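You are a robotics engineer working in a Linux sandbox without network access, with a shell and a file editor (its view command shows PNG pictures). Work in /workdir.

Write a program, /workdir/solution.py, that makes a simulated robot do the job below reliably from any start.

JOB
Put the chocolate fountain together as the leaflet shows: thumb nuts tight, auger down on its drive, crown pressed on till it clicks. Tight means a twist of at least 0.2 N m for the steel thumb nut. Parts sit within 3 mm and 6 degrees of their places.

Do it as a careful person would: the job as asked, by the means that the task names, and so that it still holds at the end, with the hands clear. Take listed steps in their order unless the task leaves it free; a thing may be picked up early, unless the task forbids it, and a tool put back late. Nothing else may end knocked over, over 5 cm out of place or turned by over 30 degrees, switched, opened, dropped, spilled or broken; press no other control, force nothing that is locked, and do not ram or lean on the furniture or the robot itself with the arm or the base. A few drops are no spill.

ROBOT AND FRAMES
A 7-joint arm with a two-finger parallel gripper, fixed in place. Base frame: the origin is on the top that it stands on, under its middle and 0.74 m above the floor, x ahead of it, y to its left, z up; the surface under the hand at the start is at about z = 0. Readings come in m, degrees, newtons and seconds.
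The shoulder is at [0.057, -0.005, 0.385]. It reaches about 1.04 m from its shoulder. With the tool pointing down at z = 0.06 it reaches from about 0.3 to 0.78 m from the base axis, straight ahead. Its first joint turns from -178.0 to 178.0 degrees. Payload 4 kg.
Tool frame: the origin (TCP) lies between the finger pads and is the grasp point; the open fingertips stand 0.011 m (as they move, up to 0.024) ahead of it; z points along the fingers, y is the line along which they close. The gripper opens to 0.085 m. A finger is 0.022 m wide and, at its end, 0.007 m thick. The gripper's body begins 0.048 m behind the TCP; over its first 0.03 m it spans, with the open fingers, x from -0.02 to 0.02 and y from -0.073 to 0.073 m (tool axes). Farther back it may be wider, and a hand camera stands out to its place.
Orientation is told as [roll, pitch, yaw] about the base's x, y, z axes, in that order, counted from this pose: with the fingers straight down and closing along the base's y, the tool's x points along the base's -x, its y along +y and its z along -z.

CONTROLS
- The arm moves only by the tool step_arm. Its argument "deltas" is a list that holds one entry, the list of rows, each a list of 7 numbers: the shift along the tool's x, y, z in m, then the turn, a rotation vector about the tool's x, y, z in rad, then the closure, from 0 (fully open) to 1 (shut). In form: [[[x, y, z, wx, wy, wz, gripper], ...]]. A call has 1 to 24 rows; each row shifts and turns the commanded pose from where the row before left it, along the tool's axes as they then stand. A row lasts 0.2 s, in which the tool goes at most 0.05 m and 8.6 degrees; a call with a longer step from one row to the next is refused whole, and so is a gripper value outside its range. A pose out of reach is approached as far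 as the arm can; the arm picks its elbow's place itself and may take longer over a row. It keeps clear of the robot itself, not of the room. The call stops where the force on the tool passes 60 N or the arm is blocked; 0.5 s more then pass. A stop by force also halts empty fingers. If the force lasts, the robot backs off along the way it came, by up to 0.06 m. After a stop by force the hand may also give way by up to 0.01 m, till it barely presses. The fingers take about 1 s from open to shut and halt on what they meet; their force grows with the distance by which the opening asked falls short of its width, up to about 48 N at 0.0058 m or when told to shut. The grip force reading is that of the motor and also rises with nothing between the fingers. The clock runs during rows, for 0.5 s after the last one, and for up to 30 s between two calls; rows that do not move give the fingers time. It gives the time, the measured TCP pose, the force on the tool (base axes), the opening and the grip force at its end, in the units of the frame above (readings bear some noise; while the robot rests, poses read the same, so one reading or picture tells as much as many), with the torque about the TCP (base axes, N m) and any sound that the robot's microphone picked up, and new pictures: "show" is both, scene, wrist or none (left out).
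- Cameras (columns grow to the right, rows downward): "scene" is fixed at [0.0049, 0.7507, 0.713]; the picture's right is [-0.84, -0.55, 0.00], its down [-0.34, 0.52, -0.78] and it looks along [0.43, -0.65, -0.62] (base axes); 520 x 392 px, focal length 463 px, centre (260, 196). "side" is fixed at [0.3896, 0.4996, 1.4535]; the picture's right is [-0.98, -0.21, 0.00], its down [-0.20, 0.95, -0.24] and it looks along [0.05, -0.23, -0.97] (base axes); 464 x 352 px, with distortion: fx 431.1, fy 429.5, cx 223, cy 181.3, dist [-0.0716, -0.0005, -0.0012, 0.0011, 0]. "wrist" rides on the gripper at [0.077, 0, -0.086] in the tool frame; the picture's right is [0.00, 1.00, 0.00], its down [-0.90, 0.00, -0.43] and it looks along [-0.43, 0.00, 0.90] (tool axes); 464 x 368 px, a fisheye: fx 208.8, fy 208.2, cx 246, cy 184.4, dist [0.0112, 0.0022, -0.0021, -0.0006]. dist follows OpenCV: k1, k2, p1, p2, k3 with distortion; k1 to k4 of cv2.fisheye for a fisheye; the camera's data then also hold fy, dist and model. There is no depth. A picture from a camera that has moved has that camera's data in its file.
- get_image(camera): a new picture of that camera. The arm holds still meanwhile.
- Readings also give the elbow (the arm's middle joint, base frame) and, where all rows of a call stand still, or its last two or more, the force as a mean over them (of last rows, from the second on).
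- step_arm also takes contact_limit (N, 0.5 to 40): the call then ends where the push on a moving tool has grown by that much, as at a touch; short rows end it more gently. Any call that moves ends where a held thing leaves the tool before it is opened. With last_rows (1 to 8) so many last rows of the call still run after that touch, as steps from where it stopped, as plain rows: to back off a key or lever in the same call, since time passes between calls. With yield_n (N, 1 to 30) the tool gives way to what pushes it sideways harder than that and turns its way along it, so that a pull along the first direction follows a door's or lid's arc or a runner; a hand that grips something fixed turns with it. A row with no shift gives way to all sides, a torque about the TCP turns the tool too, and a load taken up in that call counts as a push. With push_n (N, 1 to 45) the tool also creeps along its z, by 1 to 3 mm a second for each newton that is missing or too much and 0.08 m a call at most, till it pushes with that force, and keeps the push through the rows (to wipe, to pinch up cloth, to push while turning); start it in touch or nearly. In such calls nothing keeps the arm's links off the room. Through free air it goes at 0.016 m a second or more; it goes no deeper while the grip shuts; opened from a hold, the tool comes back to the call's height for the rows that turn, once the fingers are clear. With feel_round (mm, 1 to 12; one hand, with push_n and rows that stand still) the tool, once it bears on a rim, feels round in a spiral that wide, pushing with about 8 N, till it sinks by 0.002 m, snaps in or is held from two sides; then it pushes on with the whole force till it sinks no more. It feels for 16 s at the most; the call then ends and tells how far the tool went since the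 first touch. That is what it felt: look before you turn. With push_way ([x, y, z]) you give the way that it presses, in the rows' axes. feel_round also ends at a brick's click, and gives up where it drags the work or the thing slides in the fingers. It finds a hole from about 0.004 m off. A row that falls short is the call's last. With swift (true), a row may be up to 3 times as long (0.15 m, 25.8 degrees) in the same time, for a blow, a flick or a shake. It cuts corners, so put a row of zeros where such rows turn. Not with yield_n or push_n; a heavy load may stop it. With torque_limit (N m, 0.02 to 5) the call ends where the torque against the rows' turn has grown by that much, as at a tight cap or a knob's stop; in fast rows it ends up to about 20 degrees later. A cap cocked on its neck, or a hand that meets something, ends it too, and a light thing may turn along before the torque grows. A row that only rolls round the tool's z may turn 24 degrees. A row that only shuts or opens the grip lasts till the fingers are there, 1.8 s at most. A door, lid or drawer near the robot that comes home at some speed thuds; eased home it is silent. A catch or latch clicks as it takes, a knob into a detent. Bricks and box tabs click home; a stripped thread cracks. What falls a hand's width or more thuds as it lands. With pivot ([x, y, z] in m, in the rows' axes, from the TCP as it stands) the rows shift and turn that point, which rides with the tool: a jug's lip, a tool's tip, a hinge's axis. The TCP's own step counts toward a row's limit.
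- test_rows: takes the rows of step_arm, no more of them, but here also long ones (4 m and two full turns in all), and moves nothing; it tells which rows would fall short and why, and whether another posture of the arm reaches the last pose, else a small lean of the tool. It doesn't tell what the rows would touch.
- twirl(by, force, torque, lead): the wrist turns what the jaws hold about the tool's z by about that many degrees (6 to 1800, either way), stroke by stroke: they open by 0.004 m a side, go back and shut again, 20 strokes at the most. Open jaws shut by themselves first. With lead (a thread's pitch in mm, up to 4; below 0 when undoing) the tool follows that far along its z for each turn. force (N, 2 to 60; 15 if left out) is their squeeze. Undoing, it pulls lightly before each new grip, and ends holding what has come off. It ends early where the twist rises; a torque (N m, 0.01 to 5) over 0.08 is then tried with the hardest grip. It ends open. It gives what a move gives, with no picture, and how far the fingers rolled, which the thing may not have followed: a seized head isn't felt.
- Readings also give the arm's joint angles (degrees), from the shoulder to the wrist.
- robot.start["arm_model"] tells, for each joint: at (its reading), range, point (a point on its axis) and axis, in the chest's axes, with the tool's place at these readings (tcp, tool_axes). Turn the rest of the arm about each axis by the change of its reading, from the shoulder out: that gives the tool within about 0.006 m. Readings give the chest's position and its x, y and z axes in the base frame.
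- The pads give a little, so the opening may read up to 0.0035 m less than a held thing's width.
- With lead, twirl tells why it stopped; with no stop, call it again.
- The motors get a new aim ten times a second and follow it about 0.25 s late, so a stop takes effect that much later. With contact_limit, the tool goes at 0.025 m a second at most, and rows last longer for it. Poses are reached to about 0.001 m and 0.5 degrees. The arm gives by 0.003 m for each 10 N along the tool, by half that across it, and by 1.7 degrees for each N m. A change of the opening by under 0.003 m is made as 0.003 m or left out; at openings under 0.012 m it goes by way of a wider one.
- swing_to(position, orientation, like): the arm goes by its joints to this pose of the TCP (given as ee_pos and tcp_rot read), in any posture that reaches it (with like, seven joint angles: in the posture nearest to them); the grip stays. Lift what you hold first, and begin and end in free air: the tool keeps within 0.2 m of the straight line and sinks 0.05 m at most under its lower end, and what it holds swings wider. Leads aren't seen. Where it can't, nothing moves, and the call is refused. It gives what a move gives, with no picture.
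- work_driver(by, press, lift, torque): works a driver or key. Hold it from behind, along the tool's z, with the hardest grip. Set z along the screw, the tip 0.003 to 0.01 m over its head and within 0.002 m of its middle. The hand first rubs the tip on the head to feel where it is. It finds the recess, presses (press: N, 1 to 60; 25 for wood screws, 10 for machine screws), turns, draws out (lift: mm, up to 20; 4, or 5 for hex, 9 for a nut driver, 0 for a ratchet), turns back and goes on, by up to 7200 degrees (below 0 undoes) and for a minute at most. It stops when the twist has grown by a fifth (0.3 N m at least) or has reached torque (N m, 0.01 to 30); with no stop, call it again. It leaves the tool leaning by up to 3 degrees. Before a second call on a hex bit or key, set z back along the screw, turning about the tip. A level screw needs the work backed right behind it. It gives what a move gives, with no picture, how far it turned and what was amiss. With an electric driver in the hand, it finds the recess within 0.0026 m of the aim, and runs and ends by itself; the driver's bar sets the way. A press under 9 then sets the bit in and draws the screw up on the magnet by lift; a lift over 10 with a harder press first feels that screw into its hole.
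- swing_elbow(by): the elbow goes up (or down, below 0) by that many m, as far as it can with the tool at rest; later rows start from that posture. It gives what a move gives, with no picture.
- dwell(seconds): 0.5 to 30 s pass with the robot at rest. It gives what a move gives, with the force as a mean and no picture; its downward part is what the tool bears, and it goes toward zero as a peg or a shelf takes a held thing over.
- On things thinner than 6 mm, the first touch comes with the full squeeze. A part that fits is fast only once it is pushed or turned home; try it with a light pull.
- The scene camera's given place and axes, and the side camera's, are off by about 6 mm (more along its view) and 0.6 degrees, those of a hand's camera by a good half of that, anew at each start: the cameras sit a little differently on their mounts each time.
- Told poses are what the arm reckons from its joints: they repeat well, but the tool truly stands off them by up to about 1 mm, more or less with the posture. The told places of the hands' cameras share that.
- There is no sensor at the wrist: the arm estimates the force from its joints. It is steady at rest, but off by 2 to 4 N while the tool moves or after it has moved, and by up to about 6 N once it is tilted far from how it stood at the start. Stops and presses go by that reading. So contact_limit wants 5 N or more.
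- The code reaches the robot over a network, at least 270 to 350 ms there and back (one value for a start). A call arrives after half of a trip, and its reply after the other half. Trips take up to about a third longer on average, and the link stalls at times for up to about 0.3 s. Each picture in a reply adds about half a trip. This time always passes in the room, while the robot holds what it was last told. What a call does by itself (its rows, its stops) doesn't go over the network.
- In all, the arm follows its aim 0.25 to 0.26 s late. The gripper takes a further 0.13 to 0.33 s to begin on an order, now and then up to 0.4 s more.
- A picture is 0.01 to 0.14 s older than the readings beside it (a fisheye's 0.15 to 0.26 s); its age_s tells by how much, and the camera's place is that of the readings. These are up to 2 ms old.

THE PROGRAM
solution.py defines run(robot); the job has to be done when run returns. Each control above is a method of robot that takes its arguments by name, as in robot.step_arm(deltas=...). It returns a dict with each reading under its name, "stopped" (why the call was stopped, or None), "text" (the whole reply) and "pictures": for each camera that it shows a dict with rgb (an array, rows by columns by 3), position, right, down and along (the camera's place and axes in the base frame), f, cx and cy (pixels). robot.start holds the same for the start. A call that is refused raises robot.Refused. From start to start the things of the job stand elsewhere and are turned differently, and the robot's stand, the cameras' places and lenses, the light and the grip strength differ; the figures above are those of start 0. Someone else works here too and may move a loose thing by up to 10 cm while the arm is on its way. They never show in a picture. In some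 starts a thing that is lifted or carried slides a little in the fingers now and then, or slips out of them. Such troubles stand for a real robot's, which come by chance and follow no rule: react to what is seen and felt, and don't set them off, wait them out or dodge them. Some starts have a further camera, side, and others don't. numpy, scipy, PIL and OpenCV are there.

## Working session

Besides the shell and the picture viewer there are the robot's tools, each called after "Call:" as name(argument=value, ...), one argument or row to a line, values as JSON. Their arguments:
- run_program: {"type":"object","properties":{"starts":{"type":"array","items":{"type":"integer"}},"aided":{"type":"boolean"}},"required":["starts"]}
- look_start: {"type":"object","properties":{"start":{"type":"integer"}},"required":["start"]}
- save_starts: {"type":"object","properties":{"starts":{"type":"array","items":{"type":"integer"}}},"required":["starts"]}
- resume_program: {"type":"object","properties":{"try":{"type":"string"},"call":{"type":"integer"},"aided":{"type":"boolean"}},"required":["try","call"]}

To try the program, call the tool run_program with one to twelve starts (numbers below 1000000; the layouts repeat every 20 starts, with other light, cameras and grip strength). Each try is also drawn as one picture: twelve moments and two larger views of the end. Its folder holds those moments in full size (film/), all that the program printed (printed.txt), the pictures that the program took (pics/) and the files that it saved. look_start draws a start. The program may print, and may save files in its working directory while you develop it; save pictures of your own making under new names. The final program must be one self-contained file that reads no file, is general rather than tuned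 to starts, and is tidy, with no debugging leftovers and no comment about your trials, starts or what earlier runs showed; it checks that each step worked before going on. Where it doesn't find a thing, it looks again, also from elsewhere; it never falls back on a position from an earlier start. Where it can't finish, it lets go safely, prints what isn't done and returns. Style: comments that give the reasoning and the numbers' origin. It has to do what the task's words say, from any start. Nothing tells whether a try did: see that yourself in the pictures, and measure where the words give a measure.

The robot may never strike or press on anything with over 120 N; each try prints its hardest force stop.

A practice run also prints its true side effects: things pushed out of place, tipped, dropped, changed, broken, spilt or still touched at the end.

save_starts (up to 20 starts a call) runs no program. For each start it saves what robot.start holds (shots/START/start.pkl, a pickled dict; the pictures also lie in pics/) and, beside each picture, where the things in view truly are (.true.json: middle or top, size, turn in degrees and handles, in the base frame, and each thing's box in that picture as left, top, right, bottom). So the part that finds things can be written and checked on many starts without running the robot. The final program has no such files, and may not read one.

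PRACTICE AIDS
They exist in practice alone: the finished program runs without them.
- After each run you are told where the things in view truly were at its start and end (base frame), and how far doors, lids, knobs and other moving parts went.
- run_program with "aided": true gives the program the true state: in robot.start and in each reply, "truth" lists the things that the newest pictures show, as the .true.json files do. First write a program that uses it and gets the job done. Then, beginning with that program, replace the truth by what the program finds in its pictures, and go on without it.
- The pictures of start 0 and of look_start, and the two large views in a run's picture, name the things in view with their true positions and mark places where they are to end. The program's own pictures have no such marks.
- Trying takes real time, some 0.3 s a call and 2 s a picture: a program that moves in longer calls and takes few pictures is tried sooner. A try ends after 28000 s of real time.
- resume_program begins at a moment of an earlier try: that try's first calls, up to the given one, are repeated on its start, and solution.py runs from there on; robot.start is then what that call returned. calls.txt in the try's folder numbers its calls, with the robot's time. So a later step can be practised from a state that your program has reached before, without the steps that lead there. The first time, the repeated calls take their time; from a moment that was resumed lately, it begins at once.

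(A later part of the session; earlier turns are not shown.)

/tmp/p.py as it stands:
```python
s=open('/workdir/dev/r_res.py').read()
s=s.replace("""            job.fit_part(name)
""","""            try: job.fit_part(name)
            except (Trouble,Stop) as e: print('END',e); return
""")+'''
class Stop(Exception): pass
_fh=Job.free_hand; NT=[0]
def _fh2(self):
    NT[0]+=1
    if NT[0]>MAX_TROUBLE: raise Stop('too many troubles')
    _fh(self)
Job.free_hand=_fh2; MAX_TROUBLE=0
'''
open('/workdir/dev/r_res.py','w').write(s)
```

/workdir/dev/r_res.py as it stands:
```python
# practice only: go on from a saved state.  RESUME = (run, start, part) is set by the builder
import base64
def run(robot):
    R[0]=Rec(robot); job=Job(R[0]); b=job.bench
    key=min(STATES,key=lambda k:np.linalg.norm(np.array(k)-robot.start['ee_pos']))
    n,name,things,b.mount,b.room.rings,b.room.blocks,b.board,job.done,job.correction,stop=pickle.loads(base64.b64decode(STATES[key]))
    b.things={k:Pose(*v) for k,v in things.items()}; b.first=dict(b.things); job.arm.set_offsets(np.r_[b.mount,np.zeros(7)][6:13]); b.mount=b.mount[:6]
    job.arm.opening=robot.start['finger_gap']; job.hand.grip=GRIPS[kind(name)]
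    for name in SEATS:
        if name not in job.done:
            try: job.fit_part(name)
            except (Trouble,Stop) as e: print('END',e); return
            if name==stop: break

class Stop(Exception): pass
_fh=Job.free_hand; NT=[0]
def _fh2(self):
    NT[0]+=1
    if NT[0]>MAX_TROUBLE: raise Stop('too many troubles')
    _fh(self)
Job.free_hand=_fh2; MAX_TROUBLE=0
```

Call:
run_program(
  starts=[141,148,158,142,153,155,157,147,144,140,150,151],
)

```text
start 141: the program ran to its end; ended at 1967 s after 643 calls; force stops 0; side effects: none; picture: runs/035_start141/film.png
truly, at the start (base frame, m): chocolate fountain base middle [0.46, 0.149, 0.047], turned 49.0 degrees; shaft seal middle [0.301, 0.262, 0.024], turned 121.0 degrees; fountain column middle [0.258, 0.295, 0.042], turned 117.0 degrees; fountain auger middle [0.048, 0.308, 0.104], turned 120.0 degrees; large fountain tier middle [0.628, -0.177, 0.025], turned 136.0 degrees; spacer sleeve middle [0.23, 0.222, 0.032], turned 126.0 degrees; middle fountain tier middle [0.614, -0.022, 0.025], turned 136.0 degrees; spacer sleeve middle [0.184, 0.32, 0.032], turned 122.0 degrees; small fountain tier middle [0.747, -0.074, 0.025], turned 136.0 degrees; fountain crown middle [0.133, 0.368, 0.034], turned 121.0 degrees; steel thumb nut middle [0.281, 0.354, 0.028], turned -5.0 degrees; steel thumb nut middle [0.219, 0.399, 0.028], turned 121.0 degrees; fountain parts board middle [0.17, 0.288, 0.01], turned 121.0 degrees
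truly, at the end (base frame, m): chocolate fountain base middle [0.46, 0.149, 0.047], turned 49.0 degrees; shaft seal middle [0.46, 0.149, 0.064], turned 106.0 degrees; fountain column middle [0.459, 0.149, 0.157], turned 49.0 degrees; fountain auger middle [0.048, 0.308, 0.104], turned 120.0 degrees; large fountain tier middle [0.63, -0.177, 0.025], turned 135.0 degrees; spacer sleeve middle [0.23, 0.222, 0.032], turned 126.0 degrees; middle fountain tier middle [0.618, -0.022, 0.025], turned 135.0 degrees; spacer sleeve middle [0.184, 0.32, 0.032], turned 122.0 degrees; small fountain tier middle [0.751, -0.076, 0.025], turned 135.0 degrees; fountain crown middle [0.133, 0.368, 0.034], turned 121.0 degrees; steel thumb nut middle [0.28, 0.353, 0.033], turned 17.0 degrees; steel thumb nut middle [0.494, 0.188, 0.083], turned -7.0 degrees; fountain parts board middle [0.17, 0.288, 0.01], turned 121.0 degrees
nut 2: not as it was, looking again
nut 2: it lies badly, setting it down better
nut 2: the arm finds no way there
nut 2: the arm finds no way there
nut 2: the arm finds no way there
nut 2: not as it was, looking again
nut 2: it lies badly, setting it down better
nut 2: the jaws closed to 14 mm
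nut 2: the arm finds no way there
nut 2: the arm finds no way there
nut 2: the arm finds no way there
Stopped: the arm finds no way there.  Not fitted: nut 2, auger, large, sleeve 1, middle, sleeve 2, small, crown

start 148: the program ran to its end; ended at 1438 s after 558 calls; force stops 0; side effects: none; picture: runs/035_start148/film.png
truly, at the start (base frame, m): chocolate fountain base middle [0.462, 0.135, 0.047], turned 113.0 degrees; shaft seal middle [0.342, 0.325, 0.024], turned 127.0 degrees; fountain column middle [0.158, 0.244, 0.105], turned 127.0 degrees; fountain auger middle [0.084, 0.344, 0.104], turned 127.0 degrees; large fountain tier middle [0.642, -0.215, 0.025], turned 128.0 degrees; spacer sleeve middle [0.268, 0.273, 0.032], turned 127.0 degrees; middle fountain tier middle [0.649, -0.059, 0.025], turned 128.0 degrees; spacer sleeve middle [0.216, 0.343, 0.032], turned 127.0 degrees; small fountain tier middle [0.774, -0.129, 0.025], turned 128.0 degrees; fountain crown middle [0.163, 0.414, 0.034], turned 127.0 degrees; steel thumb nut middle [0.294, 0.389, 0.028], turned 127.0 degrees; steel thumb nut middle [0.246, 0.453, 0.028], turned 127.0 degrees; fountain tray middle [0.663, -0.133, 0.006], turned 128.0 degrees; fountain leaflet middle [0.351, -0.299, 0.133], turned 153.0 degrees
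truly, at the end (base frame, m): chocolate fountain base middle [0.461, 0.135, 0.047], turned 113.0 degrees; shaft seal middle [0.462, 0.135, 0.064], turned 82.0 degrees; fountain column middle [0.461, 0.135, 0.157], turned 114.0 degrees; fountain auger middle [0.461, 0.135, 0.168], turned 30.0 degrees; large fountain tier middle [0.462, 0.135, 0.121], turned 147.0 degrees; spacer sleeve middle [0.462, 0.134, 0.153], turned 107.0 degrees; middle fountain tier middle [0.462, 0.134, 0.164], turned 146.0 degrees; spacer sleeve middle [0.462, 0.135, 0.196], turned 109.0 degrees; small fountain tier middle [0.461, 0.135, 0.207], turned 129.0 degrees; fountain crown middle [0.461, 0.135, 0.246], turned -157.0 degrees; steel thumb nut middle [0.482, 0.087, 0.083], turned -165.0 degrees; steel thumb nut middle [0.441, 0.182, 0.083], turned -95.0 degrees
nut 1: the part slipped out of the fingers
nut 1: it lies badly, setting it down better
nut 1: it lies badly, setting it down better
The fountain is put together.

start 158: the program ran to its end; ended at 1075 s after 453 calls; force stops 0; side effects: none; picture: runs/035_start158/film.png
truly, at the start (base frame, m): chocolate fountain base middle [0.475, 0.133, 0.047], turned 56.0 degrees; shaft seal middle [0.365, 0.317, 0.024], turned 130.0 degrees; fountain column middle [0.186, 0.227, 0.105], turned 130.0 degrees; fountain auger middle [0.106, 0.323, 0.104], turned 130.0 degrees; large fountain tier middle [0.692, -0.163, 0.025], turned 131.0 degrees; spacer sleeve middle [0.294, 0.261, 0.032], turned 130.0 degrees; middle fountain tier middle [0.691, -0.007, 0.025], turned 131.0 degrees; spacer sleeve middle [0.238, 0.329, 0.032], turned 130.0 degrees; small fountain tier middle [0.819, -0.07, 0.025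], turned 131.0 degrees; fountain crown middle [0.182, 0.397, 0.034], turned 130.0 degrees; steel thumb nut middle [0.314, 0.379, 0.028], turned 130.0 degrees; steel thumb nut middle [0.262, 0.44, 0.028], turned 130.0 degrees; fountain parts board middle [0.23, 0.322, 0.01], turned 130.0 degrees
truly, at the end (base frame, m): chocolate fountain base middle [0.475, 0.133, 0.047], turned 55.0 degrees; shaft seal middle [0.475, 0.133, 0.064], turned 85.0 degrees; fountain column middle [0.474, 0.132, 0.157], turned 55.0 degrees; fountain auger middle [0.474, 0.133, 0.168], turned 57.0 degrees; large fountain tier middle [0.475, 0.132, 0.121], turned 131.0 degrees; spacer sleeve middle [0.474, 0.133, 0.154], turned 115.0 degrees; middle fountain tier middle [0.474, 0.132, 0.164], turned 131.0 degrees; small fountain tier middle [0.474, 0.132, 0.208], turned 116.0 degrees; fountain crown middle [0.474, 0.132, 0.246], turned -155.0 degrees; steel thumb nut middle [0.504, 0.176, 0.083], turned 161.0 degrees; steel thumb nut middle [0.445, 0.09, 0.083], turned -34.0 degrees; fountain tray middle [0.708, -0.079, 0.006], turned 131.0 degrees
The fountain is put together.

start 142: the program ran to its end; ended at 1177 s after 497 calls; force stops 0; side effects: none; picture: runs/035_start142/film.png
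truly, at the start (base frame, m): chocolate fountain base middle [0.379, 0.115, 0.047], turned 46.0 degrees; shaft seal middle [0.289, 0.346, 0.024], turned 131.0 degrees; fountain column middle [0.112, 0.253, 0.105], turned 131.0 degrees; fountain auger middle [0.03, 0.348, 0.104], turned 131.0 degrees; large fountain tier middle [0.658, -0.189, 0.025], turned 142.0 degrees; spacer sleeve middle [0.22, 0.289, 0.032], turned 131.0 degrees; middle fountain tier middle [0.628, -0.036, 0.025], turned 142.0 degrees; spacer sleeve middle [0.162, 0.356, 0.032], turned 131.0 degrees; small fountain tier middle [0.766, -0.074, 0.025], turned 142.0 degrees; fountain crown middle [0.105, 0.423, 0.034], turned 131.0 degrees; steel thumb nut middle [0.237, 0.407, 0.028], turned 131.0 degrees; steel thumb nut middle [0.185, 0.468, 0.028], turned 131.0 degrees; fountain tray middle [0.659, -0.104, 0.006], turned 142.0 degrees
truly, at the end (base frame, m): chocolate fountain base middle [0.379, 0.115, 0.047], turned 46.0 degrees; shaft seal middle [0.38, 0.115, 0.064], turned 86.0 degrees; fountain column middle [0.38, 0.115, 0.157], turned 45.0 degrees; fountain auger middle [0.379, 0.115, 0.168], turned 42.0 degrees; large fountain tier middle [0.38, 0.116, 0.121], turned 135.0 degrees; spacer sleeve middle [0.379, 0.115, 0.154], turned 86.0 degrees; middle fountain tier middle [0.379, 0.115, 0.164], turned 157.0 degrees; spacer sleeve middle [0.38, 0.115, 0.197], turned 85.0 degrees; small fountain tier middle [0.379, 0.115, 0.207], turned -141.0 degrees; fountain crown middle [0.38, 0.115, 0.246], turned 43.0 degrees; steel thumb nut middle [0.415, 0.152, 0.083], turned 155.0 degrees; steel thumb nut middle [0.343, 0.078, 0.083], turned 19.0 degrees
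The fountain is put together.

start 153: the program ran to its end; ended at 1099 s after 479 calls; force stops 0; side effects: none; picture: runs/035_start153/film.png
truly, at the start (base frame, m): chocolate fountain base middle [0.405, 0.106, 0.047], turned 143.0 degrees; shaft seal middle [0.301, 0.359, 0.024], turned 149.0 degrees; fountain column middle [0.163, 0.214, 0.105], turned 149.0 degrees; fountain auger middle [0.056, 0.277, 0.104], turned 149.0 degrees; large fountain tier middle [0.689, -0.223, 0.025], turned 140.0 degrees; spacer sleeve middle [0.254, 0.282, 0.032], turned 149.0 degrees; middle fountain tier middle [0.663, -0.069, 0.025], turned 140.0 degrees; spacer sleeve middle [0.178, 0.327, 0.032], turned 149.0 degrees; small fountain tier middle [0.8, -0.11, 0.025], turned 140.0 degrees; fountain crown middle [0.102, 0.372, 0.034], turned 149.0 degrees; steel thumb nut middle [0.232, 0.4, 0.028], turned 149.0 degrees; steel thumb nut middle [0.164, 0.44, 0.028], turned 149.0 degrees; fountain parts board middle [0.173, 0.319, 0.01], turned 149.0 degrees
truly, at the end (base frame, m): chocolate fountain base middle [0.403, 0.106, 0.047], turned 144.0 degrees; shaft seal middle [0.403, 0.107, 0.064], turned 106.0 degrees; fountain column middle [0.404, 0.106, 0.157], turned 144.0 degrees; fountain auger middle [0.403, 0.106, 0.168], turned 57.0 degrees; large fountain tier middle [0.404, 0.106, 0.121], turned 127.0 degrees; spacer sleeve middle [0.404, 0.106, 0.154], turned 120.0 degrees; middle fountain tier middle [0.404, 0.106, 0.164], turned 140.0 degrees; spacer sleeve middle [0.404, 0.106, 0.197], turned -165.0 degrees; small fountain tier middle [0.404, 0.106, 0.207], turned 126.0 degrees; fountain crown middle [0.404, 0.106, 0.246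], turned -135.0 degrees; steel thumb nut middle [0.361, 0.137, 0.083], turned -65.0 degrees; steel thumb nut middle [0.445, 0.076, 0.083], turned 53.0 degrees; fountain leaflet middle [0.388, -0.245, 0.133], turned 138.0 degrees
The fountain is put together.

start 155: the program ran to its end; ended at 1354 s after 565 calls; force stops 0; side effects: none; picture: runs/035_start155/film.png
truly, at the start (base frame, m): chocolate fountain base middle [0.44, 0.082, 0.047], turned 162.0 degrees; shaft seal middle [0.328, 0.269, 0.024], turned 131.0 degrees; fountain column middle [0.152, 0.174, 0.105], turned 131.0 degrees; fountain auger middle [0.07, 0.268, 0.104], turned 131.0 degrees; large fountain tier middle [0.669, -0.199, 0.025], turned 134.0 degrees; spacer sleeve middle [0.259, 0.211, 0.032], turned 131.0 degrees; middle fountain tier middle [0.661, -0.043, 0.025], turned 134.0 degrees; spacer sleeve middle [0.201, 0.277, 0.032], turned 131.0 degrees; small fountain tier middle [0.792, -0.101, 0.025], turned 134.0 degrees; fountain crown middle [0.143, 0.343, 0.034], turned 131.0 degrees; steel thumb nut middle [0.275, 0.329, 0.028], turned 131.0 degrees; steel thumb nut middle [0.223, 0.389, 0.028], turned 131.0 degrees; fountain parts board middle [0.194, 0.27, 0.01], turned 131.0 degrees
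truly, at the end (base frame, m): chocolate fountain base middle [0.44, 0.082, 0.047], turned 163.0 degrees; shaft seal middle [0.44, 0.082, 0.064], turned 18.0 degrees; fountain column middle [0.439, 0.082, 0.157], turned 164.0 degrees; fountain auger middle [0.439, 0.082, 0.168], turned -20.0 degrees; large fountain tier middle [0.439, 0.082, 0.121], turned 119.0 degrees; spacer sleeve middle [0.44, 0.081, 0.154], turned 132.0 degrees; middle fountain tier middle [0.44, 0.082, 0.164], turned 136.0 degrees; spacer sleeve middle [0.44, 0.082, 0.197], turned 117.0 degrees; small fountain tier middle [0.44, 0.082, 0.207], turned 119.0 degrees; fountain crown middle [0.439, 0.082, 0.246], turned -160.0 degrees; steel thumb nut middle [0.39, 0.097, 0.083], turned -87.0 degrees; steel thumb nut middle [0.489, 0.067, 0.083], turned 23.0 degrees; fountain leaflet middle [0.362, -0.24, 0.133], turned 132.0 degrees; fountain tray middle [0.681, -0.115, 0.006], turned 134.0 degrees
seal: the part slipped out of the fingers
The fountain is put together.

start 157: the program ran to its end; ended at 1119 s after 470 calls; force stops 0; side effects: none; picture: runs/035_start157/film.png
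truly, at the start (base frame, m): chocolate fountain base middle [0.467, 0.037, 0.047], turned -115.0 degrees; shaft seal middle [0.344, 0.289, 0.024], turned 133.0 degrees; fountain column middle [0.17, 0.189, 0.105], turned 133.0 degrees; fountain auger middle [0.085, 0.28, 0.104], turned 133.0 degrees; large fountain tier middle [0.639, -0.272, 0.025], turned 130.0 degrees; spacer sleeve middle [0.276, 0.229, 0.032], turned 133.0 degrees; middle fountain tier middle [0.641, -0.116, 0.025], turned 130.0 degrees; spacer sleeve middle [0.216, 0.293, 0.032], turned 133.0 degrees; small fountain tier middle [0.768, -0.181, 0.025], turned 130.0 degrees; fountain crown middle [0.157, 0.358, 0.034], turned 133.0 degrees; steel thumb nut middle [0.289, 0.347, 0.028], turned 133.0 degrees; steel thumb nut middle [0.235, 0.406, 0.028], turned 133.0 degrees; fountain leaflet middle [0.348, -0.337, 0.133], turned 143.0 degrees; fountain tray middle [0.657, -0.189, 0.006], turned 130.0 degrees
truly, at the end (base frame, m): chocolate fountain base middle [0.467, 0.037, 0.047], turned -114.0 degrees; shaft seal middle [0.467, 0.038, 0.064], turned 59.0 degrees; fountain column middle [0.467, 0.037, 0.157], turned 65.0 degrees; fountain auger middle [0.467, 0.037, 0.168], turned 69.0 degrees; large fountain tier middle [0.467, 0.037, 0.121], turned 135.0 degrees; spacer sleeve middle [0.466, 0.038, 0.154], turned 118.0 degrees; middle fountain tier middle [0.466, 0.038, 0.164], turned 131.0 degrees; spacer sleeve middle [0.466, 0.038, 0.197], turned 117.0 degrees; small fountain tier middle [0.467, 0.038, 0.207], turned 119.0 degrees; fountain crown middle [0.467, 0.037, 0.246], turned -153.0 degrees; steel thumb nut middle [0.445, -0.01, 0.083], turned -20.0 degrees; steel thumb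 nut middle [0.488, 0.085, 0.083], turned 159.0 degrees; fountain tray middle [0.657, -0.189, 0.006], turned 130.0 degrees
The fountain is put together.

start 147: the program ran to its end; ended at 1188 s after 509 calls; force stops 0; side effects: none; picture: runs/035_start147/film.png
truly, at the start (base frame, m): chocolate fountain base middle [0.572, 0.135, 0.047], turned -39.0 degrees; shaft seal middle [0.42, 0.313, 0.024], turned 135.0 degrees; fountain column middle [0.249, 0.208, 0.105], turned 135.0 degrees; fountain auger middle [0.162, 0.297, 0.104], turned 135.0 degrees; large fountain tier middle [0.689, -0.205, 0.025], turned 134.0 degrees; spacer sleeve middle [0.354, 0.251, 0.032], turned 135.0 degrees; middle fountain tier middle [0.679, -0.049, 0.025], turned 134.0 degrees; spacer sleeve middle [0.293, 0.314, 0.032], turned 135.0 degrees; small fountain tier middle [0.811, -0.105, 0.025], turned 134.0 degrees; fountain crown middle [0.231, 0.377, 0.034], turned 135.0 degrees; steel thumb nut middle [0.364, 0.37, 0.028], turned 135.0 degrees; steel thumb nut middle [0.308, 0.427, 0.028], turned 135.0 degrees; fountain tray middle [0.7, -0.121, 0.006], turned 134.0 degrees; fountain leaflet middle [0.372, -0.271, 0.133], turned 143.0 degrees
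truly, at the end (base frame, m): chocolate fountain base middle [0.572, 0.135, 0.047], turned -39.0 degrees; shaft seal middle [0.573, 0.135, 0.064], turned 119.0 degrees; fountain column middle [0.571, 0.135, 0.157], turned 140.0 degrees; fountain auger middle [0.572, 0.135, 0.168], turned 135.0 degrees; large fountain tier middle [0.572, 0.136, 0.121], turned 165.0 degrees; spacer sleeve middle [0.572, 0.135, 0.154], turned 134.0 degrees; middle fountain tier middle [0.572, 0.135, 0.164], turned 179.0 degrees; spacer sleeve middle [0.572, 0.135, 0.197], turned 73.0 degrees; small fountain tier middle [0.572, 0.135, 0.207], turned 179.0 degrees; fountain crown middle [0.571, 0.135, 0.246], turned 63.0 degrees; steel thumb nut middle [0.532, 0.168, 0.083], turned -109.0 degrees; steel thumb nut middle [0.612, 0.102, 0.083], turned 16.0 degrees; fountain tray middle [0.7, -0.12, 0.006], turned 134.0 degrees
The fountain is put together.

start 144: the program ran to its end; ended at 1185 s after 475 calls; force stops 0; side effects: none; picture: runs/035_start144/film.png
truly, at the start (base frame, m): chocolate fountain base middle [0.544, 0.123, 0.047], turned 99.0 degrees; shaft seal middle [0.377, 0.353, 0.024], turned 146.0 degrees; fountain column middle [0.231, 0.216, 0.105], turned 146.0 degrees; fountain auger middle [0.127, 0.285, 0.104], turned 146.0 degrees; large fountain tier middle [0.745, -0.219, 0.025], turned 131.0 degrees; spacer sleeve middle [0.325, 0.279, 0.032], turned 146.0 degrees; middle fountain tier middle [0.743, -0.063, 0.025], turned 131.0 degrees; spacer sleeve middle [0.252, 0.328, 0.032], turned 146.0 degrees; small fountain tier middle [0.872, -0.125, 0.025], turned 131.0 degrees; fountain crown middle [0.179, 0.377, 0.034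], turned 146.0 degrees; steel thumb nut middle [0.31, 0.397, 0.028], turned 146.0 degrees; steel thumb nut middle [0.244, 0.442, 0.028], turned 146.0 degrees; fountain parts board middle [0.246, 0.32, 0.01], turned 146.0 degrees
truly, at the end (base frame, m): chocolate fountain base middle [0.544, 0.123, 0.047], turned 100.0 degrees; fountain column middle [0.544, 0.123, 0.157], turned 100.0 degrees; fountain auger middle [0.543, 0.123, 0.168], turned 100.0 degrees; large fountain tier middle [0.544, 0.123, 0.121], turned 162.0 degrees; spacer sleeve middle [0.544, 0.123, 0.154], turned 131.0 degrees; middle fountain tier middle [0.544, 0.123, 0.164], turned 131.0 degrees; spacer sleeve middle [0.543, 0.123, 0.197], turned 86.0 degrees; small fountain tier middle [0.543, 0.123, 0.207], turned 116.0 degrees; fountain crown middle [0.544, 0.123, 0.246], turned 56.0 degrees; steel thumb nut middle [0.535, 0.174, 0.083], turned 173.0 degrees; steel thumb nut middle [0.552, 0.072, 0.083], turned -15.0 degrees; fountain leaflet middle [0.399, -0.215, 0.133], turned 123.0 degrees
nut 2: the part slipped out of the fingers
The fountain is put together.

start 140: the program ran to its end; ended at 1156 s after 470 calls; force stops 0; side effects: none; picture: runs/035_start140/film.png
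truly, at the start (base frame, m): chocolate fountain base middle [0.485, -0.026, 0.047], turned 127.0 degrees; shaft seal middle [0.368, 0.204, 0.024], turned 108.0 degrees; fountain column middle [0.168, 0.185, 0.105], turned 108.0 degrees; fountain auger middle [0.129, 0.304, 0.104], turned 108.0 degrees; large fountain tier middle [0.731, -0.268, 0.025], turned 133.0 degrees; spacer sleeve middle [0.282, 0.178, 0.032], turned 108.0 degrees; middle fountain tier middle [0.727, -0.112, 0.025], turned 133.0 degrees; spacer sleeve middle [0.254, 0.261, 0.032], turned 108.0 degrees; small fountain tier middle [0.856, -0.172, 0.025], turned 133.0 degrees; fountain crown middle [0.226, 0.345, 0.034], turned 108.0 degrees; steel thumb nut middle [0.342, 0.28, 0.028], turned 108.0 degrees; steel thumb nut middle [0.317, 0.356, 0.028], turned 108.0 degrees; fountain tray middle [0.746, -0.185, 0.006], turned 133.0 degrees; fountain leaflet middle [0.361, -0.331, 0.133], turned 152.0 degrees
truly, at the end (base frame, m): chocolate fountain base middle [0.485, -0.026, 0.047], turned 127.0 degrees; shaft seal middle [0.486, -0.026, 0.064], turned 33.0 degrees; fountain column middle [0.486, -0.025, 0.157], turned 126.0 degrees; fountain auger middle [0.486, -0.025, 0.168], turned 34.0 degrees; large fountain tier middle [0.486, -0.025, 0.121], turned 118.0 degrees; spacer sleeve middle [0.486, -0.025, 0.154], turned 93.0 degrees; middle fountain tier middle [0.486, -0.025, 0.164], turned 118.0 degrees; spacer sleeve middle [0.485, -0.025, 0.197], turned 34.0 degrees; small fountain tier middle [0.485, -0.025, 0.207], turned -168.0 degrees; fountain crown middle [0.486, -0.025, 0.246], turned 4.0 degrees; steel thumb nut middle [0.516, -0.067, 0.083], turned -6.0 degrees; steel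 thumb nut middle [0.454, 0.016, 0.083], turned -131.0 degrees; fountain leaflet middle [0.361, -0.331, 0.133], turned 152.0 degrees
The fountain is put together.

start 150: the program ran to its end; ended at 1321 s after 553 calls; force stops 0; side effects: none; picture: runs/035_start150/film.png
truly, at the start (base frame, m): chocolate fountain base middle [0.419, -0.123, 0.047], turned -3.0 degrees; shaft seal middle [0.423, 0.112, 0.024], turned 88.0 degrees; fountain column middle [0.229, 0.162, 0.105], turned 88.0 degrees; fountain auger middle [0.233, 0.287, 0.104], turned 88.0 degrees; large fountain tier middle [0.351, -0.449, 0.025], turned 92.0 degrees; spacer sleeve middle [0.333, 0.116, 0.032], turned 88.0 degrees; middle fountain tier middle [0.449, -0.327, 0.025], turned 92.0 degrees; spacer sleeve middle [0.335, 0.204, 0.032], turned 88.0 degrees; small fountain tier middle [0.509, -0.457, 0.025], turned 92.0 degrees; fountain crown middle [0.338, 0.292, 0.034], turned 88.0 degrees; steel thumb nut middle [0.425, 0.192, 0.028], turned 88.0 degrees; steel thumb nut middle [0.427, 0.272, 0.028], turned 88.0 degrees; fountain tray middle [0.416, -0.394, 0.006], turned 92.0 degrees; fountain leaflet middle [0.128, -0.443, 0.133], turned 93.0 degrees
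truly, at the end (base frame, m): chocolate fountain base middle [0.416, -0.122, 0.047], turned -4.0 degrees; shaft seal middle [0.416, -0.122, 0.064], turned 42.0 degrees; fountain column middle [0.416, -0.122, 0.157], turned -4.0 degrees; fountain auger middle [0.416, -0.122, 0.168], turned -7.0 degrees; large fountain tier middle [0.416, -0.123, 0.121], turned 92.0 degrees; spacer sleeve middle [0.416, -0.122, 0.154], turned 74.0 degrees; middle fountain tier middle [0.416, -0.123, 0.164], turned 137.0 degrees; spacer sleeve middle [0.416, -0.122, 0.197], turned 74.0 degrees; small fountain tier middle [0.416, -0.122, 0.208], turned 92.0 degrees; fountain crown middle [0.416, -0.122, 0.246], turned 163.0 degrees; steel thumb nut middle [0.364, -0.119, 0.083], turned -47.0 degrees; steel thumb nut middle [0.468, -0.126, 0.083], turned 111.0 degrees; fountain tray middle [0.416, -0.394, 0.006], turned 92.0 degrees
The fountain is put together.

start 151: the program ran to its end; ended at 1260 s after 512 calls; force stops 0; side effects: none; picture: runs/035_start151/film.png
truly, at the start (base frame, m): chocolate fountain base middle [0.43, 0.344, 0.047], turned 9.0 degrees; shaft seal middle [0.23, 0.434, 0.024], turned 177.0 degrees; fountain column middle [0.174, 0.241, 0.105], turned 177.0 degrees; fountain auger middle [0.05, 0.248, 0.104], turned 177.0 degrees; large fountain tier middle [0.784, 0.307, 0.025], turned -178.0 degrees; spacer sleeve middle [0.223, 0.344, 0.032], turned 177.0 degrees; middle fountain tier middle [0.662, 0.404, 0.025], turned -178.0 degrees; spacer sleeve middle [0.135, 0.349, 0.032], turned 177.0 degrees; small fountain tier middle [0.792, 0.464, 0.025], turned -178.0 degrees; fountain crown middle [0.047, 0.353, 0.034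], turned 177.0 degrees; steel thumb nut middle [0.15, 0.438, 0.028], turned 177.0 degrees; steel thumb nut middle [0.07, 0.442, 0.028], turned 177.0 degrees; fountain leaflet middle [0.641, -0.009, 0.133], turned 167.0 degrees; fountain tray middle [0.729, 0.372, 0.006], turned -178.0 degrees
truly, at the end (base frame, m): chocolate fountain base middle [0.43, 0.344, 0.047], turned 10.0 degrees; shaft seal middle [0.43, 0.345, 0.064], turned 144.0 degrees; fountain column middle [0.43, 0.344, 0.157], turned -170.0 degrees; fountain auger middle [0.43, 0.345, 0.168], turned 6.0 degrees; large fountain tier middle [0.43, 0.345, 0.121], turned 180.0 degrees; spacer sleeve middle [0.43, 0.345, 0.154], turned 180.0 degrees; middle fountain tier middle [0.43, 0.344, 0.164], turned -180.0 degrees; spacer sleeve middle [0.43, 0.345, 0.197], turned -123.0 degrees; small fountain tier middle [0.43, 0.345, 0.208], turned 153.0 degrees; fountain crown middle [0.43, 0.344, 0.246], turned 117.0 degrees; steel thumb nut middle [0.379, 0.336, 0.083], turned -94.0 degrees; steel thumb nut middle [0.481, 0.353, 0.083], turned 77.0 degrees; fountain parts board middle [0.135, 0.339, 0.01], turned 177.0 degrees
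seal: the part slipped out of the fingers
large: the part slipped out of the fingers
middle: the part slipped out of the fingers
middle: not as it was, looking again
The fountain is put together.
```

```bash
cd /workdir; grep -n -A200 "== nut 2" runs/035_start141/dbg.txt | cut -c1-220 | head -90; cat dev/p.py dev/m3.py dev/restore.py
```

```text
75:267 == nut 2 579.2
76-271 there nut 2 [3.0 1.8 -0.0] 0.34
77-271 ends nut 2 0.34 0.41
78-276 far nut 2 [('[281.3 354.8 27.5]', 0, 0.79)]
79-276 spots [('[281.0 354.8 30.6]', '0.12')]
80-281 find nut 2 [(180, -90, 0.48), (176, -67, 0.41), (21, -68, 0.3), (0, 0, 0.3), (20, -167, 0.28), (33, -179, 0.26)]
81-281 found nut 2 [280.5 354.6 27.5] tilt 180 0.58
82-284 there nut 2 [0.1 0.7 0.0] 0.39
83-287 there nut 2 [0.2 -1.2 0.0] 0.23
84-303 far nut 2 [('[280.1 350.6 27.5]', 0, 0.29), ('[279.6 356.0 27.5]', 0, 0.23), ('[175.3 355.8 27.5]', 0, 0.14)]
85-303 spots [('[279.8 349.2 30.6]', '0.15')]
86-308 find nut 2 [(89, 106, 0.34), (89, -74, 0.3), (89, -79, 0.28), (94, 103, 0.27), (89, 11, 0.26), (90, 100, 0.26)]
87-312 far nut 2 [('[388.7 183.6 67.5]', 0, 0.28), ('[279.1 354.7 27.5]', 0, 0.27), ('[425.0 109.4 67.5]', 0, 0.22)]
88-312 spots [('[279.8 351.2 30.6]', '0.14'), ('[547.8 337.2 10.6]', '0.03'), ('[247.8 593.2 10.6]', '0.02')]
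89-317 find nut 2 [(89, 107, 0.33), (90, -72, 0.27), (89, -78, 0.25), (28, -105, 0.24), (0, 0, 0.24), (180, -90, 0.23)]
90-321 find nut 2 [(132, -88, 0.11), (132, -82, 0.1), (89, 100, 0.1), (143, 170, 0.09), (89, 132, 0.09), (130, -86, 0.09)]
91-325 find nut 2 [(129, -134, 0.29), (129, -134, 0.25), (50, 44, 0.2), (50, 45, 0.19), (74, 45, 0.17), (104, -135, 0.16)]
92-332 find nut 2 [(90, 166, 0.29), (41, -23, 0.28), (89, 165, 0.26), (134, 161, 0.26), (90, -14, 0.25), (44, -41, 0.25)]
93-332 found nut 2 [376.9 171.7 73.2] tilt 90 0.29
94-333 TROUBLE the arm finds no way there
95-343 base views [0.3 0.1] 0.60 0.53
96-343 base moved [-0.2 0.1] turn 0.3 at [459.4 149.7] 49.2
97-350 seen nut 2 [-3.1 -0.9 -6.1] 0.17
98-359 far nut 2 [('[424.8 108.6 67.5]', 0, 0.27), ('[437.3 184.3 67.5]', 0, 0.18), ('[411.2 107.9 67.5]', 0, 0.17)]
99-359 spots [('[414.5 125.3 70.6]', '0.04')]
100-368 find nut 2 [(89, 143, 0.31), (37, 40, 0.3), (90, 139, 0.29), (89, -40, 0.29), (90, 139, 0.28), (138, 139, 0.24)]
101-376 find nut 2 [(89, 140, 0.27), (42, 1, 0.25), (42, 2, 0.25), (31, -43, 0.24), (90, -36, 0.24), (54, 33, 0.24)]
102-381 far nut 2 [('[280.6 351.9 27.5]', 0, 0.39), ('[424.4 107.0 67.5]', 0, 0.23), ('[286.3 -70.2 7.5]', 0, 0.23)]
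103-381 spots [('[582.5 125.3 10.6]', '0.14'), ('[278.5 349.3 30.6]', '0.10')]
104-386 find nut 2 [(74, -2, 0.28), (106, 177, 0.23), (113, -178, 0.19), (57, 8, 0.17), (54, 11, 0.16), (90, 23, 0.15)]
105-393 find nut 2 [(89, 106, 0.33), (90, -74, 0.29), (89, 12, 0.26), (90, -165, 0.26), (89, -77, 0.26), (28, -100, 0.25)]
106-393 found nut 2 [439.9 115.7 73.2] tilt 90 0.31
107-394 TROUBLE the arm finds no way there
108-404 base views [0.4 -0.2] 0.57 0.53
109-404 base moved [0.2 0.0] turn 0.1 at [459.7 149.7] 49.3
110-411 seen nut 2 [-0.2 2.3 -3.2] 0.14
111-418 far nut 2 [('[424.8 111.7 67.5]', 0, 0.23), ('[433.4 121.1 67.5]', 0, 0.21), ('[449.0 74.3 67.5]', 0, 0.19)]
112-418 spots [('[451.5 107.3 70.6]', '0.02')]
113-425 find nut 2 [(90, 166, 0.3), (47, -39, 0.28), (56, 141, 0.25), (90, 169, 0.25), (49, -35, 0.24), (111, -32, 0.23)]
114-430 far nut 2 [('[280.8 351.6 27.5]', 0, 0.41), ('[422.7 108.6 67.5]', 0, 0.34), ('[438.6 126.6 67.5]', 0, 0.25)]
115-430 spots [('[279.5 349.3 30.6]', '0.13'), ('[609.5 415.3 10.6]', '0.03'), ('[663.5 255.3 10.6]', '0.02'), ('[559.5 297.3 10.6]', '0.02')]
116-435 find nut 2 [(90, 106, 0.32), (89, -73, 0.31), (25, -103, 0.26), (45, -136, 0.25), (90, 99, 0.25), (90, 103, 0.25)]
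117-439 find nut 2 [(124, 117, 0.11), (44, 134, 0.1), (35, -24, 0.09), (148, -114, 0.09), (134, -99, 0.09), (117, 104, 0.09)]
118-443 find nut 2 [(138, -124, 0.12), (90, -127, 0.11), (55, -63, 0.11), (43, 18, 0.1), (109, 99, 0.1), (89, -177, 0.1)]
119-452 find nut 2 [(89, 142, 0.27), (41, 2, 0.26), (90, 142, 0.25), (148, 136, 0.25), (90, 143, 0.25), (98, -43, 0.24)]
120-452 found nut 2 [444.4 85.9 73.2] tilt 90 0.30
121-453 TROUBLE the arm finds no way there
122-464 base views [0.5 -0.1] 0.60 0.62
123-464 base moved [-0.1 0.1] turn -0.2 at [459.6 149.9] 49.1
124-471 seen nut 2 [-2.8 -1.0 -6.2] 0.18
125-478 far nut 2 [('[424.1 110.4 67.5]', 0, 0.26), ('[432.5 120.5 67.5]', 0, 0.18), ('[456.6 196.9 67.5]', 0, 0.16)]
126-478 spots []
127-486 find nut 2 [(29, -39, 0.29), (90, 143, 0.27), (108, 154, 0.26), (90, -37, 0.26), (90, 142, 0.25), (41, 2, 0.25)]
128-491 far nut 2 [('[280.8 351.5 27.5]', 0, 0.43), ('[423.2 108.8 67.5]', 0, 0.33), ('[236.3 -196.3 7.5]', 0, 0.28)]
129-491 spots [('[558.0 217.5 10.6]', '0.13'), ('[282.0 347.5 30.6]', '0.13'), ('[238.0 -184.5 10.6]', '0.03'), ('[650.0 187.5 10.6]', '0.03')]
130-496 find nut 2 [(89, 104, 0.38), (89, 105, 0.38), (90, -75, 0.3), (32, -73, 0.27), (89, -77, 0.27), (0, 0, 0.26)]
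131-504 find nut 2 [(62, 46, 0.41), (61, 45, 0.4), (116, -133, 0.31), (110, -152, 0.28), (121, -138, 0.26), (89, 60, 0.24)]
132-512 find nut 2 [(89, 140, 0.29), (148, 137, 0.26), (90, 144, 0.25), (90, -37, 0.25), (90, 139, 0.25), (90, 147, 0.25)]
133-512 found nut 2 [574.1 225.3 11.7] tilt 62 0.41
134-517 there nut 2 [2.3 3.3 -0.8] 0.11
135-523 far nut 2 [('[703.3 96.5 7.5]', 0, 0.18), ('[714.6 85.3 7.5]', 0, 0.17), ('[641.9 103.2 7.5]', 0, 0.16)]
136-523 spots []
137-527 far nut 2 [('[288.4 346.2 27.5]', 0, 0.32), ('[807.1 -76.2 7.5]', 0, 0.27), ('[412.9 120.3 67.5]', 0, 0.23)]
138-527 spots [('[285.7 348.9 30.6]', '0.15'), ('[355.7 72.9 10.6]', '0.10'), ('[527.7 56.9 10.6]', '0.04'), ('[741.7 318.9 10.6]', '0.02')]
139-532 find nut 2 [(89, 106, 0.32), (90, 106, 0.31), (13, -81, 0.24), (89, 15, 0.24), (15, -66, 0.24), (148, 90, 0.23)]
140-542 find nut 2 [(71, 12, 0.17), (68, 24, 0.16), (109, -168, 0.16), (109, -166, 0.16), (89, -141, 0.15), (108, -167, 0.14)]
141-547 find nut 2 [(73, -77, 0.26), (107, 124, 0.21), (89, -113, 0.2), (70, -48, 0.19), (90, 68, 0.17), (90, 76, 0.16)]
142-554 find nut 2 [(50, 47, 0.31), (131, 134, 0.28), (132, 135, 0.27), (48, -44, 0.26), (90, -133, 0.25), (76, -45, 0.24)]
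143-554 found nut 2 [807.4 -77.6 11.6] tilt 51 0.31
144-558 there nut 2 [6.1 -2.4 0.3] 0.21
145-561 there nut 2 [-0.7 -1.5 -0.9] 0.21
146-562 TROUBLE the jaws closed to 14 mm
147-569 base views [-0.2 -0.2] 0.44 0.50
148-569 base moved [0.3 -0.4] turn -0.5 at [459.9 149.5] 48.6
149-574 far nut 2 [('[702.8 -159.3 7.5]', 0, 0.15), ('[835.3 -2.2 7.5]', 0, 0.13), ('[819.0 -81.0 7.5]', 0, 0.13)]
150-574 spots []
151-580 far nut 2 [('[525.0 110.9 67.5]', 0, 0.23), ('[633.5 65.0 7.5]', 0, 0.18), ('[659.6 66.4 7.5]', 0, 0.18)]
152-580 spots [('[937.5 -333.8 10.6]', '0.03'), ('[981.5 204.2 10.6]', '0.02'), ('[895.5 138.2 10.6]', '0.02'), ('[1023.5 -367.8 10.6]', '0.02')]
153-584 find nut 2 [(146, 133, 0.37), (146, 132, 0.36), (33, -46, 0.27), (158, 141, 0.25), (18, 44, 0.25), (33, -47, 0.24)]
154-589 find nut 2 [(19, -46, 0.27), (18, -44, 0.24), (23, 44, 0.24), (162, 137, 0.22), (30, 70, 0.15), (149, -176, 0.14)]
155-589 found nut 2 [996.4 198.1 11.3] tilt 20 0.37
156-590 TROUBLE the arm finds no way there
157-600 base views [0.0 0.0] 0.56 0.54
158-600 base moved [-0.1 0.0] turn 0.6 at [459.7 149.5] 49.2
159-600 TROUBLE the arm finds no way there
160-611 base views [0.8 0.2] 0.55 0.53
161-611 base moved [-0.3 0.1] turn 0.0 at [459.4 149.6] 49.2
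162-617 far nut 2 [('[280.3 351.9 27.5]', 0, 0.36), ('[401.1 181.5 67.5]', 0, 0.21), ('[498.5 158.4 67.5]', 0, 0.21)]
163-617 spots [('[279.8 349.2 30.6]', '0.13'), ('[415.8 125.2 70.6]', '0.03')]
164-622 find nut 2 [(89, 107, 0.28), (56, -134, 0.27), (15, -74, 0.26), (15, -123, 0.25), (43, -121, 0.25), (13, -70, 0.25)]
import sys; sys.path.insert(0,'/workdir/dev')
from rl import *
n,s,a,b=sys.argv[1],sys.argv[2],int(sys.argv[3]),int(sys.argv[4])
for e in load(n,s,False):
    if a<=e[0]<=b:
        o=e[3]; kw=e[2]
        if 'ee_pos' not in o: print(e[0],e[1]); continue
        t=[l for l in o['text'].split('\n') if not l.startswith(('chest','elbow','joint','clock','ee_pos','tcp_rot','ft_','finger','gripper','mean','truth'))]
        k={x:v for x,v in kw.items() if x not in('deltas','position','orientation','like','push_way')}
        print(e[0],e[1][:5],len(kw['deltas'][0]) if 'deltas' in kw else '',k or '',f"t{o['clock']} p{o['ee_pos']} r{o['tcp_rot']} F{o['ft_force']} M{o['ft_torque']} g{o['finger_gap']} {o['gripper_force']}",(' | '.join(t))[:int(sys.argv[5]) if len(sys.argv)>5 else 60])
import sys; sys.path.insert(0,'/workdir/dev')
from rl import *; from mont import mont
# m3.py run start 'n,n,n-m' [cols] [crop] [scale]
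n,s=sys.argv[1],sys.argv[2]; N=[]
for t in sys.argv[3].split(','):
    a=t.split('-'); N+=range(int(a[0]),int(a[-1])+1)
S=[x for x in shots(n,s) if x['n'] in N]
c=[int(v) for v in sys.argv[5].split(',')] if len(sys.argv)>5 else [126,90,366,310]
sc=float(sys.argv[6]) if len(sys.argv)>6 else 1.6
ims=[]
for x in S:
    im=x['pic']['rgb']
    im=cv2.resize(im[c[1]:c[3],c[0]:c[2]],None,fx=sc,fy=sc,interpolation=cv2.INTER_CUBIC) if x['cam']=='wrist' else im.copy()
    cv2.putText(im,f"{x['n']} {x['tag']}",(4,16),0,0.6,(255,255,0),2); ims.append(im)
mont(ims,int(sys.argv[4]) if len(sys.argv)>4 else 4,'/workdir/v/a.png')
print(len(S))
exec(open('/workdir/dev/vx.py').read())
def restore(run,s,name):
    L=load(run,s,False); st=[x for x in states(run,s) if x[1]==name][0]
    n,_,things,mount,rings,blocks,board,done,corr=st
    r=[e for e in L if e[0]<=n and 'ee_pos' in e[3]][-1][3]
    class Rb: start=r
    j=Job(Rb); b=j.bench
    b.things={k:Pose(*v) for k,v in things.items()}; b.mount=mount[:6]; j.arm.set_offsets(np.r_[mount,np.zeros(7)][6:13]); b.room.rings=dict(rings); b.room.blocks=dict(blocks); b.board=board; j.done=done; j.correction=corr; b.first={k:Pose(*v) for k,v in states(run,s)[0][2].items()}
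    return j
```

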